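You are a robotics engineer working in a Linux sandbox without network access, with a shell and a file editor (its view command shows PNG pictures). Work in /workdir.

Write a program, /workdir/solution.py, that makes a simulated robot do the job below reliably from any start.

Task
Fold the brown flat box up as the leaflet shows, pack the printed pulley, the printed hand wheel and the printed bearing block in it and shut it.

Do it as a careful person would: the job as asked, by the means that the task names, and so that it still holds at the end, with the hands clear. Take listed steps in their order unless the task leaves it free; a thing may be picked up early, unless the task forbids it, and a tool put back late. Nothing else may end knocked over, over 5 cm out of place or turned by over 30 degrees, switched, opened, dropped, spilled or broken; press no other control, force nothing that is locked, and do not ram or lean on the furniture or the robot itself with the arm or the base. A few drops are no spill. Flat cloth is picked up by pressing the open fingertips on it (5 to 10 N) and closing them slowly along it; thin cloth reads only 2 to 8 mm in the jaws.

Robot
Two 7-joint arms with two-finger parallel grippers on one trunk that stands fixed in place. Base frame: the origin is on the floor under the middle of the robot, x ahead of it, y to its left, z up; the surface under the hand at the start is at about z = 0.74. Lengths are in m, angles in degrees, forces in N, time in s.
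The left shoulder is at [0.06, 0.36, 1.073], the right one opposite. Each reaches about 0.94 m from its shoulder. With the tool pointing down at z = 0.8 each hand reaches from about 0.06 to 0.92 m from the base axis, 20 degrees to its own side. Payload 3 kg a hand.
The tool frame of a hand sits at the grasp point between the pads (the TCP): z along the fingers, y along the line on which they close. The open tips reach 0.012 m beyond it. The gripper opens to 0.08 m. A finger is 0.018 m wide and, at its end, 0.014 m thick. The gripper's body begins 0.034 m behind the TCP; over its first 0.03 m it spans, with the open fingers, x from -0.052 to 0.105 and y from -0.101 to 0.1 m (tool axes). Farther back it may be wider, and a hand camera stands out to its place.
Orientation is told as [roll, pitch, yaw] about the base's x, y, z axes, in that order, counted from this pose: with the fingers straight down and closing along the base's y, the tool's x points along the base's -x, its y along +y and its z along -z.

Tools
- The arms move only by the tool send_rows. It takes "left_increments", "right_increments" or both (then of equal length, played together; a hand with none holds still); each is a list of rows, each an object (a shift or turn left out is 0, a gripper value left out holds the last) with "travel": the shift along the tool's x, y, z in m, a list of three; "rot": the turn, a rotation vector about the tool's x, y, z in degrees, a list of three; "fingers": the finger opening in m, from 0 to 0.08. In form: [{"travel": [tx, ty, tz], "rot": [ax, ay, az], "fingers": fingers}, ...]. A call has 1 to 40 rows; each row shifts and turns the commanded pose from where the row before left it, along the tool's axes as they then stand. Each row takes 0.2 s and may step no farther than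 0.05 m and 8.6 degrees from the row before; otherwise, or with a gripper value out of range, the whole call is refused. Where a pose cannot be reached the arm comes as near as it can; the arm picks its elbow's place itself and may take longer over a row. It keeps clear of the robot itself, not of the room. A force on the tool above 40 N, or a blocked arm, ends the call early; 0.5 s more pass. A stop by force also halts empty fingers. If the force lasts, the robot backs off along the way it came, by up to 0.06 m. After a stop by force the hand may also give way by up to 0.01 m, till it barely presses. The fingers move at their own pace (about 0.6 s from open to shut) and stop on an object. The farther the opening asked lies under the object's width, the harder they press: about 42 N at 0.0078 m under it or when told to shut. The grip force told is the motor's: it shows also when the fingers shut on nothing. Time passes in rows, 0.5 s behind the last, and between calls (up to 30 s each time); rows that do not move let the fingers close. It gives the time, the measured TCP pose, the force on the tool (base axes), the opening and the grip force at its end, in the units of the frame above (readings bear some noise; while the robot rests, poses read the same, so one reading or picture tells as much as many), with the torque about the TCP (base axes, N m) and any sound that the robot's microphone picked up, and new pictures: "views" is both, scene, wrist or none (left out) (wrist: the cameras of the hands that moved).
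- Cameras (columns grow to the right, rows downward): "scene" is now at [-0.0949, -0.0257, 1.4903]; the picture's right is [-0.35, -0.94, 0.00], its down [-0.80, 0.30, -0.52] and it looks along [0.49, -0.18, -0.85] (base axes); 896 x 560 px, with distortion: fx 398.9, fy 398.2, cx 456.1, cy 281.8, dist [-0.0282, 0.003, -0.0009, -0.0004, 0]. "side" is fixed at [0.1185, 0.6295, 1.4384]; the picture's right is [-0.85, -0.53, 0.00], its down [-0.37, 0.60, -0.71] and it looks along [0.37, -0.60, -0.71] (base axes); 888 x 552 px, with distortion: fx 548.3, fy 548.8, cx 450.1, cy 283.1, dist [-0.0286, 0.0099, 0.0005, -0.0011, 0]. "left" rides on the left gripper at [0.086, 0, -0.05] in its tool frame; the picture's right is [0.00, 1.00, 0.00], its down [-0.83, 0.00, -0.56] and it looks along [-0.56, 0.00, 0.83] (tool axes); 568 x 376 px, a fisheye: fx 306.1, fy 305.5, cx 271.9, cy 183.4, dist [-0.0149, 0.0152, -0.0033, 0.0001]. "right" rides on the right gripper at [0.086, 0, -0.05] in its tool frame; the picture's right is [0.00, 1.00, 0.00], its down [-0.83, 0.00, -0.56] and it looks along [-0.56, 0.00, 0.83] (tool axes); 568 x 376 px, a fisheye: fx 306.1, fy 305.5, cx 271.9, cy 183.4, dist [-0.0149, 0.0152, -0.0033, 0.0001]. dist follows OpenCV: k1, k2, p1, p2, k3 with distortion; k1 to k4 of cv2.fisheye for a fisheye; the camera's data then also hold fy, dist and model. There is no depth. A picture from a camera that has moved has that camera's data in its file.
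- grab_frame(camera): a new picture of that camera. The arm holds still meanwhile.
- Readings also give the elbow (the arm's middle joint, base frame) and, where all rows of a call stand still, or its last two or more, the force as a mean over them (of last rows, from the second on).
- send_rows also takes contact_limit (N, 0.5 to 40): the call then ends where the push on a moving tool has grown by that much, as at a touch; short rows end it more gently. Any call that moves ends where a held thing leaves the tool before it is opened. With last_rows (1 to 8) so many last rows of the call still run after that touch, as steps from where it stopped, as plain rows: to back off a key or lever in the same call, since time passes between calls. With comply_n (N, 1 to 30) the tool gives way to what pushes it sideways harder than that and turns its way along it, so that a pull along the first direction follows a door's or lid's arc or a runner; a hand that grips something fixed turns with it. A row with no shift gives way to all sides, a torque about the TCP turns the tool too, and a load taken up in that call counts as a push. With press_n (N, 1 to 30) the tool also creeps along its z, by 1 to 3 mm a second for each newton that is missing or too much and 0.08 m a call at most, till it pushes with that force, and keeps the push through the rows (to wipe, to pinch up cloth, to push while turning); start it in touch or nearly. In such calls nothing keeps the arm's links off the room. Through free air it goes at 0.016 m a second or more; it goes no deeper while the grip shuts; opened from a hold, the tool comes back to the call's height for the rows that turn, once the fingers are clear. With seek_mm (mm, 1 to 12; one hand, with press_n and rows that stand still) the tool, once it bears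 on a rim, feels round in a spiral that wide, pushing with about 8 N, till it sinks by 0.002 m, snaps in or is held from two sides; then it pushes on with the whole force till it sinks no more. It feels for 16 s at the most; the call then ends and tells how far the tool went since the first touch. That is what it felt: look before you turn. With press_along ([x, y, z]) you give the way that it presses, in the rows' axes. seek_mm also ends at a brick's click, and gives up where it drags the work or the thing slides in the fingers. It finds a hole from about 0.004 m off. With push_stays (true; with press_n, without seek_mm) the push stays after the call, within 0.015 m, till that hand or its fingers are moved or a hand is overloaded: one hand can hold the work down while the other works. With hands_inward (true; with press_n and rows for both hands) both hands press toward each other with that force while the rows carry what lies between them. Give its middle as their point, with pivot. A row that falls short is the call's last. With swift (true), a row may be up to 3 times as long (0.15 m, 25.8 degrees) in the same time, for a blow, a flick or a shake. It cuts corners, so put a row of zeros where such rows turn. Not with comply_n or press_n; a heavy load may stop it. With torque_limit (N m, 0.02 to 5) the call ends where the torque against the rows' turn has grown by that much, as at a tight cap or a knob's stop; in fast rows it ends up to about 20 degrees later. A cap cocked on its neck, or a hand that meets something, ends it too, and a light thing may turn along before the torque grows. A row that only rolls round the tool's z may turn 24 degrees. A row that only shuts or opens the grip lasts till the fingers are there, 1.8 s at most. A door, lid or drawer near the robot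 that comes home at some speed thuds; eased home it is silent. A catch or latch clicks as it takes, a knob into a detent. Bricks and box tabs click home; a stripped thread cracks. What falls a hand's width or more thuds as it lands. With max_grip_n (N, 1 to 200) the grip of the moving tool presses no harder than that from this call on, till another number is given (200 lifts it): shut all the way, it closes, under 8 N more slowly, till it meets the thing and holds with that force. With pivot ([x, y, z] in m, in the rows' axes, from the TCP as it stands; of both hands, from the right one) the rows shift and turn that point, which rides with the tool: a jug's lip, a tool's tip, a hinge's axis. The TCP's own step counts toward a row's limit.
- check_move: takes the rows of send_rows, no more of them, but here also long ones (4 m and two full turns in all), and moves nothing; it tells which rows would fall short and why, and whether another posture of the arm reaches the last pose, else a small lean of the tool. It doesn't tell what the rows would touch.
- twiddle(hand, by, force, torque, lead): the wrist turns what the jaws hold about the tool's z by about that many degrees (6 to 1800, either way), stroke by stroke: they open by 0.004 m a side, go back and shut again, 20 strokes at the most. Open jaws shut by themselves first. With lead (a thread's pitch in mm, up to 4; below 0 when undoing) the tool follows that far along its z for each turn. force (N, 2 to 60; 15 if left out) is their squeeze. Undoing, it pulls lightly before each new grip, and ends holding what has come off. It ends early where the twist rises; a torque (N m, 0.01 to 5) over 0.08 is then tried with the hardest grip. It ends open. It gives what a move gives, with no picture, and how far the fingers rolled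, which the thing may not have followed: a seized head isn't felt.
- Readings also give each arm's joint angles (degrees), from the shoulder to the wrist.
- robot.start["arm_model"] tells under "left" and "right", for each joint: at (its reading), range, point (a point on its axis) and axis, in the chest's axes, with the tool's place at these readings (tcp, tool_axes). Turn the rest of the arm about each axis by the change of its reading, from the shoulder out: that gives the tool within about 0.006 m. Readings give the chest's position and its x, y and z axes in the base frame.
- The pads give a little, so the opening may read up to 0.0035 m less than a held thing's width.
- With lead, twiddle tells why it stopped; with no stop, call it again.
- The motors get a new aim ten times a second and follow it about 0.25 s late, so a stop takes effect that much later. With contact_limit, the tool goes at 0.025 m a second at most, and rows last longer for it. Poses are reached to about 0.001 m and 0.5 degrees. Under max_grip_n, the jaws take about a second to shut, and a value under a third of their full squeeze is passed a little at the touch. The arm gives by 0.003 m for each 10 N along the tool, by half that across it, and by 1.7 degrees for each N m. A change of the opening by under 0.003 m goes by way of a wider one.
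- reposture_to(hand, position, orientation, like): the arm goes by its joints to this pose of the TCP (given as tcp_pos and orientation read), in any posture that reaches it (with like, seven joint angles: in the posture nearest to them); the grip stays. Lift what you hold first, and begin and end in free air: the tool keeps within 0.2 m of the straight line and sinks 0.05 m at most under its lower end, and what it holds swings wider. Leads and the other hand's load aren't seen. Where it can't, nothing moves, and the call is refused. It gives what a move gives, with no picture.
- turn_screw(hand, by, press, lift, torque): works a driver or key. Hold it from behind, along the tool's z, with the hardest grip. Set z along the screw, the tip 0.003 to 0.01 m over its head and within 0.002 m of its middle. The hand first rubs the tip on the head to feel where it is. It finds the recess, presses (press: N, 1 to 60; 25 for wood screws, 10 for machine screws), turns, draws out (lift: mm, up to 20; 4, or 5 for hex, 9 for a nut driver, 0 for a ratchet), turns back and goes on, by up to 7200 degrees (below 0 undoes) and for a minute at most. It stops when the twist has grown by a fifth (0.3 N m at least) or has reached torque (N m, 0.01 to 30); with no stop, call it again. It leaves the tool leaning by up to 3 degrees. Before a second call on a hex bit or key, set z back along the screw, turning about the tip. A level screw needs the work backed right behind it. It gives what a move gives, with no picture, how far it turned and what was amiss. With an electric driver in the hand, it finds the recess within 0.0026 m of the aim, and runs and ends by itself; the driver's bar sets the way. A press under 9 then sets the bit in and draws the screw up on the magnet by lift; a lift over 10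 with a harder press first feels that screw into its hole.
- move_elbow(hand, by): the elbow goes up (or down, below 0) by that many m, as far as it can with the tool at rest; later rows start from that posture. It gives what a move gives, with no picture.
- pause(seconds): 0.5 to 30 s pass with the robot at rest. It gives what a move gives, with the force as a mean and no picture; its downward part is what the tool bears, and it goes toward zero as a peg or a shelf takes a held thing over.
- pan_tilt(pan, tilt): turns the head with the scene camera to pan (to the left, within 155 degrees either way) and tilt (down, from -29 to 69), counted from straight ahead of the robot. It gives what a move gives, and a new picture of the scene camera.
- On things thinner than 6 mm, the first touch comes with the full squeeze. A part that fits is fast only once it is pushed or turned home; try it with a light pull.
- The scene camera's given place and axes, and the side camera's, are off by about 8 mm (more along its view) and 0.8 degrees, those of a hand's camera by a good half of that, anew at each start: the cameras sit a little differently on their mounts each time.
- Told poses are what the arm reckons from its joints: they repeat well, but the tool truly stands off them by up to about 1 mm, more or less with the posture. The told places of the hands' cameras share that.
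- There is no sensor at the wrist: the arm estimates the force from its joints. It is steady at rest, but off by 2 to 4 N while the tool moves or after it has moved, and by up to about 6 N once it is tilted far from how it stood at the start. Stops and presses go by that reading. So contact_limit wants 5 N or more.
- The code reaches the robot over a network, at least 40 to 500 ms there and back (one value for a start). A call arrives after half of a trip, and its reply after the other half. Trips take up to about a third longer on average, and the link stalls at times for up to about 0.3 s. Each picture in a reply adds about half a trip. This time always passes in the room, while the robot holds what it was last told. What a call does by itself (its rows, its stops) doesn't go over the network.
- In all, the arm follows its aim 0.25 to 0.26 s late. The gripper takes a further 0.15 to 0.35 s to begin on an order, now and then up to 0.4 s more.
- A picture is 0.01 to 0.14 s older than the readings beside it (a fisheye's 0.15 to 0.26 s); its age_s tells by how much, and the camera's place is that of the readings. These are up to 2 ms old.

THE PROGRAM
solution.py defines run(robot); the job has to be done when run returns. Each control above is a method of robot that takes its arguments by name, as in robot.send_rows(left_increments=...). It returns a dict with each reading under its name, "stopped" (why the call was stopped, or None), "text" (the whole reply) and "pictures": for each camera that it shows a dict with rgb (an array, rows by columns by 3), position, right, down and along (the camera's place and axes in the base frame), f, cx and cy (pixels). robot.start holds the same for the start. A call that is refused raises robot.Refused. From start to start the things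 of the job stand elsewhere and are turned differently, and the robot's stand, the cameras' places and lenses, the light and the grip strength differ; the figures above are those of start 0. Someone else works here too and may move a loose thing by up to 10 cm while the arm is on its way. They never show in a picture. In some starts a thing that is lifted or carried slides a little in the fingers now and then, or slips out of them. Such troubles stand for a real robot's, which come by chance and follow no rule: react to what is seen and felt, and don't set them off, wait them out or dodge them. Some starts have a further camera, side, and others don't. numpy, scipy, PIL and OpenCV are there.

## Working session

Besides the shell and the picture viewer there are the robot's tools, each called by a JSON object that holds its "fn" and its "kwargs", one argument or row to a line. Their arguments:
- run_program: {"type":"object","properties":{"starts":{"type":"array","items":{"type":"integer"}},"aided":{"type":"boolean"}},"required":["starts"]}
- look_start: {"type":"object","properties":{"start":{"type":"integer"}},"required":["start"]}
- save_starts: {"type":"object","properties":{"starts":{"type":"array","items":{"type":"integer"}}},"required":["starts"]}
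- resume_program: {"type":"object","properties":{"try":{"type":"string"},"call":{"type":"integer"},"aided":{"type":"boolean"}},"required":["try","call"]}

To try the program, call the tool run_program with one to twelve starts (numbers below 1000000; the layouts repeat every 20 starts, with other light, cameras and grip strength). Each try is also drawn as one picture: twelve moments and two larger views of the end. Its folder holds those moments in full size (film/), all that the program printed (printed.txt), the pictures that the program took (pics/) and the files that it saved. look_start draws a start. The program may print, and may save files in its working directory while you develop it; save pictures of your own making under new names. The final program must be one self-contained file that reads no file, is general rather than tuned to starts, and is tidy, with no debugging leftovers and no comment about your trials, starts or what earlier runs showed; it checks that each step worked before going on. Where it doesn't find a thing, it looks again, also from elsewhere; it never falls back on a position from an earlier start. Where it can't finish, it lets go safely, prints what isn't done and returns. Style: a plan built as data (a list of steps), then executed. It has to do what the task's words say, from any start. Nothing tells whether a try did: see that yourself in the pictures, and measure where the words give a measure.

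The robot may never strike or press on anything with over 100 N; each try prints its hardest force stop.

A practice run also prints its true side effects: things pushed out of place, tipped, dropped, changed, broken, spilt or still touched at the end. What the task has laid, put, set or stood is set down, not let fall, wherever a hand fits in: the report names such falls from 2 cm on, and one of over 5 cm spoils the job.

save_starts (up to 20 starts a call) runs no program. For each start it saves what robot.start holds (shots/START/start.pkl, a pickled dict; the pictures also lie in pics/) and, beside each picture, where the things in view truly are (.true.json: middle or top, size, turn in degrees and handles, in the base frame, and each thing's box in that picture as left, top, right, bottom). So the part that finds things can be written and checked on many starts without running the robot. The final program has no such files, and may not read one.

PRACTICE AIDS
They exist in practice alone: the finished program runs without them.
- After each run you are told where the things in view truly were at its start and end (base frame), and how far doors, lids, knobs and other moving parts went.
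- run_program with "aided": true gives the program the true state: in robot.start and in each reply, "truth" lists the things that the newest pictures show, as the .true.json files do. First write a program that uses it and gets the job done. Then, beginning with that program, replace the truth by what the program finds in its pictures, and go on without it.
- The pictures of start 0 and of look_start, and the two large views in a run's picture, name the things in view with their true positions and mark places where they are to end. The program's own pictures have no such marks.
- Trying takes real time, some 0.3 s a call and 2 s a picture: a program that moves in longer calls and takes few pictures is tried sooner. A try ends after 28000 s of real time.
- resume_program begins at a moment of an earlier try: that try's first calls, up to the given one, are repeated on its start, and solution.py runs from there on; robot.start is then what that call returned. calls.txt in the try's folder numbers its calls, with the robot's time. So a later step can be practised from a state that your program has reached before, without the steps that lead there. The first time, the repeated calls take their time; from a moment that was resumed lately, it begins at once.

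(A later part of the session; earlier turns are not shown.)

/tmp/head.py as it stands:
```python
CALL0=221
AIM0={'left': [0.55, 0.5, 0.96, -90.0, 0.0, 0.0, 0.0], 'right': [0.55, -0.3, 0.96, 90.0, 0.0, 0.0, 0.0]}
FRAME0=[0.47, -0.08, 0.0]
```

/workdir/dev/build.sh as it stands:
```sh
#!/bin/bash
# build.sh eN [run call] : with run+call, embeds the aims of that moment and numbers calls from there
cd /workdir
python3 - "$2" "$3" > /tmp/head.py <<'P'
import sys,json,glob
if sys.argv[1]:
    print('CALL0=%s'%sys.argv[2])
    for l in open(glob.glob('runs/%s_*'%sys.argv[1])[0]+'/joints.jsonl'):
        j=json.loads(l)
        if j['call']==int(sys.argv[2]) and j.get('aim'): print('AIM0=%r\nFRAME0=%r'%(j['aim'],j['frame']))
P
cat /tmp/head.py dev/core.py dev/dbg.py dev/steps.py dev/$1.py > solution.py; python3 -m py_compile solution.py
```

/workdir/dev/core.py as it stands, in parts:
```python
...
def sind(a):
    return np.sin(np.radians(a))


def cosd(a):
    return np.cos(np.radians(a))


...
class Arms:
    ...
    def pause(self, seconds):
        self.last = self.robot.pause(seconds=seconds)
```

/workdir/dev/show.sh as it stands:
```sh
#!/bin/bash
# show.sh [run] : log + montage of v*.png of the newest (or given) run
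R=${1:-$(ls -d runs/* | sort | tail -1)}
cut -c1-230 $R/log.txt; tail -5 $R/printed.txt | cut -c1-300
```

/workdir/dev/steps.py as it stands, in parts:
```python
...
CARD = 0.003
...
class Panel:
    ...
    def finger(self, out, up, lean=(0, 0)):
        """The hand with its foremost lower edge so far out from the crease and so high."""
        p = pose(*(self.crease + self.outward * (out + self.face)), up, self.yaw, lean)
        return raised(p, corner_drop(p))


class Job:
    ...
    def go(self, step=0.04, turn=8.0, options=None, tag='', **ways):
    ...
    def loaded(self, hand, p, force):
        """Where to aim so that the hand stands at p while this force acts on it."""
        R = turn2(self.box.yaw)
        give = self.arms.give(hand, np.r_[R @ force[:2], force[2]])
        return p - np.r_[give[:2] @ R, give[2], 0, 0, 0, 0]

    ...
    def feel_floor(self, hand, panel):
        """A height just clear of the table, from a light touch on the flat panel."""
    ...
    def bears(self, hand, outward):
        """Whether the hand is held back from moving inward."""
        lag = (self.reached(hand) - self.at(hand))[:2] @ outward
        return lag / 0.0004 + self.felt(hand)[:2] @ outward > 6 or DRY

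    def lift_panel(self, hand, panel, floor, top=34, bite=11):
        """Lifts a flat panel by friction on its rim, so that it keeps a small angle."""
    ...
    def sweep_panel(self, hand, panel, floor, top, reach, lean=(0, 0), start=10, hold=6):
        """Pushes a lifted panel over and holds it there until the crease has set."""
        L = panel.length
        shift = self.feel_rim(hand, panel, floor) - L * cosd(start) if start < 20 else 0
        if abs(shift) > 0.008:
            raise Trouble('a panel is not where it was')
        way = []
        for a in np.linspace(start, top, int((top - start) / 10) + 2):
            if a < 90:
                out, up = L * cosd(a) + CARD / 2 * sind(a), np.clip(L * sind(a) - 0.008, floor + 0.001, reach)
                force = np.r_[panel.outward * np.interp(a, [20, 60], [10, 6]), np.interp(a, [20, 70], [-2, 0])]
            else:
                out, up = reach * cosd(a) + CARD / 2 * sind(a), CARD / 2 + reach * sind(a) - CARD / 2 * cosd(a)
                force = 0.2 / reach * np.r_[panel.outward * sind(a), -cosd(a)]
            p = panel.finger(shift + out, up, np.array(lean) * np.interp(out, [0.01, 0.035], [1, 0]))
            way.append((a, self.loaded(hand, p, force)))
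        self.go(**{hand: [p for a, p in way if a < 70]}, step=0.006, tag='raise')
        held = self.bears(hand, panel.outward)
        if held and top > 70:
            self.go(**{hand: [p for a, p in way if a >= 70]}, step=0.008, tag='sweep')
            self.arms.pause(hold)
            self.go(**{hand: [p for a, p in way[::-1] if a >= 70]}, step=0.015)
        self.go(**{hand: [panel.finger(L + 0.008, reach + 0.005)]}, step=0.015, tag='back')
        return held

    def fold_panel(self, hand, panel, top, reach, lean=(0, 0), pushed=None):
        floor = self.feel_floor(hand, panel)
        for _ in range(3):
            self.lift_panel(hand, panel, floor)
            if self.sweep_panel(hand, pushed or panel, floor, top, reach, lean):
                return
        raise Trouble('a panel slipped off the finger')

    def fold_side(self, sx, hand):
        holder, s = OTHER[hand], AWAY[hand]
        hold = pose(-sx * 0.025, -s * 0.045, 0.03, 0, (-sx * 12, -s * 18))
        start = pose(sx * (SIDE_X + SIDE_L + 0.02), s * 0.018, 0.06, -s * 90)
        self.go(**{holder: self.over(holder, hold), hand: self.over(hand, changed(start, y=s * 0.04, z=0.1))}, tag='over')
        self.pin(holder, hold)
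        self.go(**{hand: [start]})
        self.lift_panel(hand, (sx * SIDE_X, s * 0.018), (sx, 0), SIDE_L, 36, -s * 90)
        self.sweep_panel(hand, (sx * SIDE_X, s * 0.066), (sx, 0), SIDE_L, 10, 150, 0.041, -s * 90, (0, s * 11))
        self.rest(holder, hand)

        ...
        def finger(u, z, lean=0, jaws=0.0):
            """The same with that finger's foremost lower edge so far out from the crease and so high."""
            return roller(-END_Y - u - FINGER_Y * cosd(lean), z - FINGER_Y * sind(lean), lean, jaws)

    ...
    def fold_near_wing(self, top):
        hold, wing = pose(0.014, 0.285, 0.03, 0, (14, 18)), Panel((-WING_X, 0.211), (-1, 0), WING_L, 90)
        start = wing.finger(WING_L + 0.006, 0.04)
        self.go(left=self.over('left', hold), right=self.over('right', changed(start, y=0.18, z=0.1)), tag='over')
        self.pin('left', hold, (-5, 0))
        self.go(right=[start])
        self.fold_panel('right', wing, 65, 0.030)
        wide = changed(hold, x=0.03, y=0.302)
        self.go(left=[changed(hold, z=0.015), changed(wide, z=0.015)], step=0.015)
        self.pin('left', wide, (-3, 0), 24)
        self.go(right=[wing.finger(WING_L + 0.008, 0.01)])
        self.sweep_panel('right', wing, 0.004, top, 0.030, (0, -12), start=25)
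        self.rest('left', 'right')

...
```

```bash
cd /workdir
python3 - <<'P'
s=open('dev/steps.py').read()
s=s.replace("""        self.go(**{hand: [p for a, p in way if a < 70]}, step=0.006, tag='raise')
        held = self.bears(hand, panel.outward)
        if held and top > 70:
            self.go(**{hand: [p for a, p in way if a >= 70]}, step=0.008, tag='sweep')
            self.arms.pause(hold)
            self.go(**{hand: [p for a, p in way[::-1] if a >= 70]}, step=0.015)
        self.go(**{hand: [panel.finger(L + 0.008, reach + 0.005)]}, step=0.015, tag='back')
        return held
""","""        self.go(**{hand: [p for a, p in way]}, step=0.007, tag='sweep')
        if hold:
            self.arms.pause(hold)
        self.go(**{hand: [p for a, p in way[::-1] if a >= 70] + [panel.finger(L + 0.008, reach + 0.005)]}, step=0.015, tag='back')
""")
s=s.replace("""                out, up = L * cosd(a) + CARD / 2 * sind(a), np.clip(L * sind(a) - 0.008, floor + 0.001, reach)
""","""                out, up = L * cosd(a) + CARD / 2 * sind(a), np.clip(L * sind(a) - 0.008, floor + 0.001, reach)
                if start >= 20:
                    up = min(up, np.interp(a, [55, 88], [0.012, reach]))
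""")
a=s.index("    def fold_panel("); b=s.index("    def fold_side(")
s=s[:a]+'''    def fold_panel(self, hand, panel, top, reach, lean=(0, 0), hold=6):
        floor = self.feel_floor(hand, panel)
        self.lift_panel(hand, panel, floor)
        self.sweep_panel(hand, panel, floor, top, reach, lean, hold=hold)

'''+s[b:]
s=s.replace("self.fold_panel('right', wing, 65, 0.030)","self.fold_panel('right', wing, 68, 0.030, hold=2)")
open('dev/steps.py','w').write(s)
P
dev/build.sh e6 032 221
```

```text
(no output)
```

{"fn": "resume_program", "kwargs": {
  "try": "032_start2",
  "call": 221,
  "aided": true
}}

```text
start 2: the program ran to its end; ended at 539 s after 88 calls; force stops 0; side effects: none; picture: runs/037_start2/film.png
truly, at the start (base frame, m): brown flat box middle [0.466, 0.125, 0.741], turned 25.0 degrees; printed pulley middle [0.415, -0.152, 0.75], turned 15.0 degrees; brown flat box inside top [0.465, 0.127, 0.743], turned 25.0 degrees; printed hand wheel middle [0.559, -0.13, 0.75], turned 149.0 degrees; printed bearing block middle [0.698, -0.115, 0.75], turned -3.0 degrees; brown flat box right side middle [0.568, 0.172, 0.741], turned to -0.0 degrees (shut 90.0, open 0.0); brown flat box right back ear middle [0.519, 0.278, 0.741], turned to 0.0 degrees (shut 90.0, open 0.0); brown flat box back wall middle [0.417, 0.232, 0.741], turned to -0.0 degrees (shut 90.0, open 0.0); brown flat box right front ear middle [0.616, 0.065, 0.741], turned to -0.0 degrees (shut 90.0, open 0.0); brown flat box front wall middle [0.514, 0.018, 0.741], turned to -0.0 degrees (shut 90.0, open 0.0); cloth tray middle [0.6, -0.36, 0.76], turned -90.0 degrees; brown flat box right lid wing middle [0.462, 0.379, 0.741], turned to 0.0 degrees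 (shut 90.0, open 0.0); brown flat box wall top middle [0.526, -0.008, 0.741], turned to -0.0 degrees (shut 90.0, open 0.0); brown flat box left side middle [0.364, 0.078, 0.741], turned to 0.0 degrees (shut 90.0, open 0.0); brown flat box lid middle [0.37, 0.334, 0.741], turned to -0.0 degrees (shut 90.0, open 0.0); brown flat box left back ear middle [0.315, 0.185, 0.741], turned to 0.0 degrees (shut 90.0, open 0.0)
truly, at the end (base frame, m): brown flat box middle [0.493, -0.081, 0.741], turned 6.0 degrees; printed pulley middle [0.451, -0.059, 0.753], turned 19.0 degrees; brown flat box inside top [0.493, -0.079, 0.743], turned 6.0 degrees; printed hand wheel middle [0.532, -0.051, 0.753], turned 153.0 degrees; printed bearing block middle [0.496, -0.107, 0.753], turned 5.0 degrees; brown flat box wall top middle [0.502, -0.169, 0.793], turned to 86.8 degrees (shut 90.0, open 0.0); cloth tray middle [0.6, -0.36, 0.76], turned -90.0 degrees; brown flat box front wall middle [0.502, -0.172, 0.767], turned to 89.4 degrees (shut 90.0, open 0.0); brown flat box inner wall middle [0.501, -0.165, 0.768], turned to 92.4 degrees (shut 90.0, open 0.0); brown flat box right side middle [0.579, -0.072, 0.767], turned to 89.0 degrees (shut 90.0, open 0.0); brown flat box left side middle [0.406, -0.089, 0.767], turned to 89.0 degrees (shut 90.0, open 0.0); brown flat box lid flap middle [0.462, 0.232, 0.763], turned to 94.3 degrees (shut 90.0, open 0.0); brown flat box right back ear middle [0.542, 0.015, 0.767], turned to 86.4 degrees (shut 90.0, open 0.0); brown flat box left back ear middle [0.426, 0.003, 0.767], turned to 87.3 degrees (shut 90.0, open 0.0); brown flat box right lid wing middle [0.555, 0.159, 0.761], turned to 82.4 degrees (shut 90.0, open 0.0); box leaflet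 middle [0.841, 0.249, 0.873], turned -107.0 degrees
truly, parts that move: brown flat box right side turns from 90 (shut) to 0 (open) degrees: -0 at the start, -0 to 89.1 on the way, 89 at the end; brown flat box right back ear turns from 90 (shut) to 0 (open) degrees: 0 at the start, 0 to 86.5 on the way, 86.4 at the end; brown flat box back wall turns from 90 (shut) to 0 (open) degrees: -0 at the start, -0.1 to 0.2 on the way, -0.1 at the end; brown flat box right front ear turns from 90 (shut) to 0 (open) degrees: -0 at the start, -0 to -0 on the way, -0 at the end; brown flat box front wall turns from 90 (shut) to 0 (open) degrees: -0 at the start, -0 to 89.4 on the way, 89.4 at the end; brown flat box right lid wing turns from 90 (shut) to 0 (open) degrees: 0 at the start, 0 to 140.7 on the way, 82.4 at the end; brown flat box wall top turns from 90 (shut) to 0 (open) degrees: -0 at the start, -0 to 86.8 on the way, 86.8 at the end; brown flat box left side turns from 90 (shut) to 0 (open) degrees: 0 at the start, 0 to 89.1 on the way, 89 at the end
```

```bash
cd /workdir; dev/show.sh | grep -v " over \| low \| rim \| pin \| feel "
```

```text
c237 t410 lift L[128.2 278.4 25.2] e[3.2 2.2 1.2] F[9 2 -1]  | Rw=34 box=[2 1 1] y1 t0
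c238 t410 off L[146.3 276.8 24.3] e[-0.2 0.8 0.3] F[1 -2 -0]  | Rw=12
c245 t422 sweep L[69.9 277.0 23.4] e[1.8 0.6 1.2] F[7 -3 2]  | Rw=140 box=[4 1 1] y1 t0
c247 t431 back L[146.0 276.8 34.5] e[-0.5 0.8 -0.5] F[-0 -0 -1]  | Rw=82
c248 t435 rest L[80.3 580.9 219.3] e[0.3 1.9 -0.7] F[2 -1 -0] R[81.6 -221.3 219.6] e[1.6 -0.3 -0.4] F[-1 -1 1]  | box=[4 0 0] y1 t0
c262 t454 lift R[-131.8 210.9 26.0] e[-3.3 -1.1 -0.9] F[-7 -4 -2]  | Lw=34 box=[1 -0 1] y1 t0
c263 t455 off R[-145.9 210.7 23.8] e[0.6 -0.3 -0.2] F[0 -1 -1]  | Lw=11
c268 t462 sweep R[-112.6 211.9 32.9] e[-1.7 0.5 2.4] F[-7 -5 4]  | Lw=68 box=[2 -0 0] y1 t0
c270 t465 back R[-145.2 211.8 35.7] e[1.3 0.8 0.7] F[1 0 1]  | Lw=36 box=[2 -0 1] y1 t0
c276 t475 sweep R[-75.2 211.1 24.1] e[-2.2 0.6 1.1] F[-5 -3 2]  | Lw=129 box=[19 -1 1] y4 t0 flap=2
c278 t484 back R[-144.8 211.4 35.8] e[1.7 0.4 0.8] F[-0 -2 -1]  | Lw=76 box=[20 -1 1] y4 t0
c279 t488 rest L[85.3 578.8 218.3] e[-0.8 1.2 -1.7] F[-1 -2 -0] R[72.0 -221.9 220.9] e[-0.2 0.3 0.9] F[0 -2 -0]  | box=[19 -1 0] y4 t0
c294 t508 lift L[-28.0 362.7 25.6] e[-0.8 3.0 -0.2] F[0 9 0]  | flap=36
c295 t509 off L[-28.1 379.2 23.6] e[-0.1 -0.3 -0.1] F[-0 -1 1]  | flap=13
c302 t522 sweep L[-0.9 292.5 11.7] e[0.0 -0.3 1.4] F[-0 -0 4]  | flap=160
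c304 t532 back L[-0.6 374.9 36.7] e[-0.6 -0.1 -0.3] F[0 -2 1]  | flap=94
c305 t536 rest L[106.4 573.6 220.0] e[-0.9 0.8 0.0] F[2 -1 1] R[37.5 -224.7 220.0] e[-0.2 -0.6 0.0] F[-0 -2 1]  | box=[-0 -1 0] y1 t0
c309 t538   | 
```

```bash
cd /workdir; ls; ls dev; wc -l dev/*.py
```

```text
__pycache__
dev
pics
runs
shots
solution.py
start0
both.py
build.sh
cam.py
clr.py
core.py
ctrl.npy
dbg.py
e1.py
e2.py
e3.py
e4.py
e5.py
e6.py
e7.py
fake.py
fitk.py
fitprobe.py
fitprobe2.py
fitprobe3.py
keyposes.py
kin.py
lib0.py
lib1.py
m0.png
m1.png
montage.py
pairs.py
show.sh
steps.py
steps_v1.py
t_fake.py
t_fake2.py
t_trace.py
   11 dev/both.py
   20 dev/cam.py
    9 dev/clr.py
  166 dev/core.py
   58 dev/dbg.py
   32 dev/e1.py
   13 dev/e2.py
    7 dev/e3.py
    8 dev/e4.py
   12 dev/e5.py
    6 dev/e6.py
   17 dev/e7.py
   78 dev/fake.py
   33 dev/fitk.py
   19 dev/fitprobe.py
   18 dev/fitprobe2.py
   33 dev/fitprobe3.py
   18 dev/keyposes.py
   62 dev/kin.py
   31 dev/lib0.py
   74 dev/lib1.py
   14 dev/montage.py
   25 dev/pairs.py
  367 dev/steps.py
  346 dev/steps_v1.py
   15 dev/t_fake.py
   16 dev/t_fake2.py
   13 dev/t_trace.py
 1521 total
```

```bash
cd /workdir; cat dev/core.py; cat dev/dbg.py
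```

```text
import numpy as np
import cv2
from scipy.spatial.transform import Rotation

HANDS = ('left', 'right')
TOOL_DOWN = np.diag([-1.0, 1.0, -1.0])
TIP_AHEAD = 0.012           # finger ends beyond the TCP
FINGER_Y = 0.0135           # pad to the outer face of a finger's end
FINGER_X = 0.009            # half a finger's width
TABLE_Z = 0.74
SHOULDER = {'left': np.array([0.06, 0.36]), 'right': np.array([0.06, -0.36])}


class Trouble(Exception):
    """A step did not come out as it should."""


def sind(a):
    return np.sin(np.radians(a))


def cosd(a):
    return np.cos(np.radians(a))


def turn2(a):
    return np.array([[cosd(a), -sind(a)], [sind(a), cosd(a)]])


def wrap(a):
    return (a + 180.0) % 360.0 - 180.0


# ---------------------------------------------------------------- poses
# A pose is [x, y, z, yaw, lean_x, lean_y, jaws]: the middle of the finger ends, the turn about the
# vertical, the way the wrist leans (degrees) and the opening.

def pose(x, y, z, yaw, lean=(0, 0), jaws=0.0):
    return np.array([x, y, z, yaw, lean[0], lean[1], jaws], float)


def axes_of(p):
    lean = Rotation.from_rotvec(np.radians([-p[5], p[4], 0.0]))
    return (lean * Rotation.from_euler('z', p[3], degrees=True)).as_matrix() @ TOOL_DOWN


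def corner_drop(p):
    """How far the lowest corner of the fingers lies under their middle."""
    R = axes_of(p)
    return FINGER_X * abs(R[2, 0]) + (FINGER_Y + p[6] / 2) * abs(R[2, 1])


def raised(p, dz):
    return p + np.array([0, 0, dz, 0, 0, 0, 0])


def changed(p, **parts):
    q = np.array(p, float)
    for name, value in parts.items():
        q[dict(x=0, y=1, z=2, yaw=3, lean=slice(4, 6), jaws=6)[name]] = value
    return q


class Frame:
    """A place and a turn on the table."""

    def __init__(self, x, y, yaw):
        self.xy, self.yaw = np.array([x, y], float), float(yaw)

    def point(self, xy):
        return self.xy + np.asarray(xy, float) @ turn2(self.yaw).T

    def local(self, xy):
        return (np.asarray(xy, float) - self.xy) @ turn2(self.yaw)

    def out(self, p):
        return np.r_[self.point(p[:2]), p[2] + TABLE_Z, p[3] + self.yaw, turn2(self.yaw) @ p[4:6], p[6]]

    def into(self, p):
        return np.r_[self.local(p[:2]), p[2] - TABLE_Z, p[3] - self.yaw, p[4:6] @ turn2(self.yaw), p[6]]


class Arms:
    """Moves both hands along lists of poses and keeps track of what they were told."""

    def __init__(self, robot):
        self.robot, self.last = robot, robot.start
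        self.aim = {hand: pose(0, 0, 0, 0, jaws=self.last[hand + '_gripper_width']) for hand in HANDS}
        for hand in HANDS:
            self.aim[hand][3] = {'left': -75, 'right': 90}[hand]
            self.settle(hand)

    def measured(self, hand):
        Q = Rotation.from_euler('xyz', self.last[hand + '_orientation'], degrees=True).as_matrix()
        up = Q[:, 2]
        slant = np.hypot(up[0], up[1])
        lean = up[:2] / max(slant, 1e-9) * np.degrees(np.arctan2(slant, up[2]))
        Z = Rotation.from_rotvec(np.radians([lean[1], -lean[0], 0.0])).as_matrix() @ Q
        yaw = self.aim[hand][3] + wrap(np.degrees(np.arctan2(Z[1, 0], Z[0, 0])) - self.aim[hand][3])
        return np.r_[np.array(self.last[hand + '_tcp_pos']) - TIP_AHEAD * up, yaw, lean, self.width(hand)]

    def width(self, hand):
        return self.last[hand + '_gripper_width']

    def force(self, hand):
        return np.array(self.last[hand + '_ft_force'])

    def give(self, hand, force):
        """How far the arm yields to a force on the tool."""
        radial = self.aim[hand][:2] - SHOULDER[hand]
        radial /= np.linalg.norm(radial)
        along, up = force[:2] @ radial, force[2]
        return 1e-3 * np.r_[0.33 * force[:2] + radial * (0.13 * along + 0.17 * up), 0.39 * up + 0.17 * along]

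    def settle(self, hand):
        """Takes the measured pose as the commanded one."""
        self.aim[hand] = changed(self.measured(hand), jaws=self.aim[hand][6])

    def rows(self, hand, poses, step, turn):
        rows, now = [], self.aim[hand]
        for goal in poses:
            count = 1
            while True:
                way = [now + (goal - now) * k / count for k in range(count + 1)]
                axes = [axes_of(p) for p in way]
                tcps = [p[:3] - TIP_AHEAD * R[:, 2] for p, R in zip(way, axes)]
                shifts = [R.T @ (b - a) for R, a, b in zip(axes, tcps, tcps[1:])]
                turns = [Rotation.from_matrix(A.T @ B).as_rotvec(degrees=True) for A, B in zip(axes, axes[1:])]
                over = max(np.linalg.norm(shifts, axis=1).max() / step, np.linalg.norm(turns, axis=1).max() / turn,
                           abs(goal[3] - now[3]) / count / turn)
                if over <= 1.001:
                    break
                count = max(count + 1, int(count * over))
            for shift, rot in zip(shifts, turns):
                rows.append({'travel': shift.tolist(), 'rot': rot.tolist(), 'fingers': float(np.clip(goal[6], 0, 0.08))})
            now = goal
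        self.aim[hand] = np.array(now, float)
        return rows

    def move(self, ways, step=0.04, turn=8.0, **options):
        """Plays {hand: [poses]}; tells why it stopped, or None."""
        rows = {hand: self.rows(hand, poses, step, turn) for hand, poses in ways.items()}
        count = max(map(len, rows.values()))
        for first in range(0, count, 40):
            part = {hand + '_increments': (r + [{}] * (count - len(r)))[first:first + 40] for hand, r in rows.items()}
            self.last = self.robot.send_rows(**part, **options)
            if self.last['stopped']:
                for hand in rows if 'contact_limit' in options and '40 N' not in self.last['stopped'] else HANDS:
                    self.settle(hand)
                break
        return self.last['stopped']

    def reposture(self, hand, goal, like):
        """Goes to a pose by the joints, in the posture nearest to the given one."""
        R = axes_of(goal)
        angles = Rotation.from_matrix(R @ TOOL_DOWN).as_euler('xyz', degrees=True)
        self.last = self.robot.reposture_to(hand=hand, position=(goal[:3] - TIP_AHEAD * R[:, 2]).tolist(),
                                            orientation=angles.tolist(), like=list(like))
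        self.aim[hand] = changed(goal, jaws=self.aim[hand][6])
        self.settle(hand)

    def joints(self, hand):
        return np.array(self.last[hand + '_joint angles'])

    def pause(self, seconds):
        self.last = self.robot.pause(seconds=seconds)

# ---- development add-on
import pickle, json
LOG=open('log.txt','a'); JL=open('joints.jsonl','a'); TXT=open('text.txt','a')
def log(*a): print(*a,file=LOG,flush=True)
def f4(v): return '['+' '.join('%.1f'%(x*1000) for x in v)+']'
def f1(v): return '['+' '.join('%.0f'%x for x in v)+']'
SHORT={'right side':'Rs','left side':'Ls','right back ear':'Rbe','left back ear':'Lbe','right front ear':'Rfe','left front ear':'Lfe','front wall':'fw','wall top':'top','inner wall':'in','back wall':'bw','lid':'lid','lid flap':'flap','right lid wing':'Rw','left lid wing':'Lw'}
class Truth:
    def __init__(s): s.ang={}; s.things={}; s.shown={}; s.n=0; s.calls=globals().get('CALL0',0); s.job=None
    def take(s,r):
        for t in r.get('truth',[]):
            n=t['name']; s.things[n]=t
            if n.startswith('brown flat box ') and 'now' in t: s.ang[SHORT[n[15:]]]=t['now']
    def frame(s):
        b=s.things['brown flat box']; c=np.array(b['centre'][:2]); yaw=b['yaw']
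        return Frame(c[0],c[1],yaw)
    def news(s,fr):
        A=dict(s.ang)
        if 'brown flat box' in s.things:
            b=s.things['brown flat box']; A['box']='%s y%.0f t%s'%(f1(np.r_[fr.local(b['centre'][:2]),b['centre'][2]-.741]*1000),b['yaw']-fr.yaw,b['tilt'])
        out=[]
        for k,v in sorted(A.items()):
            o=s.shown.get(k,0.0)
            if (v!=o) if k=='box' else abs(v-o)>0.7: out.append('%s=%s'%(k,v if k=='box' else '%.0f'%v)); s.shown[k]=v
        return ' '.join(out)
T=Truth()
class Spy:
    """wraps the robot: counts calls, keeps truth"""
    def __init__(s,r): s._r=r; s.start=r.start; s.Refused=r.Refused; T.take(r.start)
    def __getattr__(s,k):
        f=getattr(s._r,k)
        def g(**kw):
            r=f(**kw); T.calls+=1; T.take(r); print('--',T.calls,k,[x for x in r if not x.startswith(('left_','right_'))],'\n'+r['text'],file=TXT,flush=True)
            print(json.dumps({k:v for k,v in r.items() if k.startswith(('left_','right_','clock'))}|{'call':T.calls,'ang':T.ang,'aim':{h:v.tolist() for h,v in T.job.arms.aim.items()} if T.job else None,'frame':[*T.job.box.xy,T.job.box.yaw] if T.job and T.job.box else None,'box':T.things.get('brown flat box')}),file=JL,flush=True)
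            return r
        return g
def report(arms,fr,hands,tag=''):
    known=('clock','left_','right_','chest','head','left joints','right joints','stops so far','the force on the tool changed by as much')
    extra=[l[:110] for l in arms.last['text'].split('\n') if l and not l.startswith(known)]
    s=''
    for h in hands:
        m=fr.into(arms.measured(h)); e=m-fr.into(arms.aim[h]); F=arms.force(h); F=np.r_[F[:2]@turn2(fr.yaw),F[2]]
        s+=' %s%s e%s F%s'%(h[0].upper(),f4(m[:3]),f4(e[:3]),f1(F))+(' w%.1f'%(m[6]*1000) if m[6]>0.001 else '')+(' rot%s'%f1(e[3:6]) if abs(e[3:6]).max()>1.5 else '')
    log('c%d t%.0f'%(T.calls,arms.last['clock']),tag+s,'STOP' if arms.last['stopped'] else '',*extra,'|',T.news(fr))
def snap(robot,*cams,tag=''):
    for cam in cams:
        try: r=robot.grab_frame(camera=cam)
        except robot.Refused: continue
        pic=r['pictures'][cam]
        if pic is None: continue
        cv2.imwrite('v%02d_%s_%s.png'%(T.n,cam,tag),pic['rgb'][...,::-1]); pickle.dump((pic,r.get('truth')),open('v%02d_%s_%s.pkl'%(T.n,cam,tag),'wb')); T.n+=1

def begin(robot):
    robot=Spy(robot); j=Job(robot); T.job=j
    if 'AIM0' in globals():
        j.arms.aim={h:np.array(v) for h,v in AIM0.items()}; j.box=Frame(*FRAME0)
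    return robot,j
```

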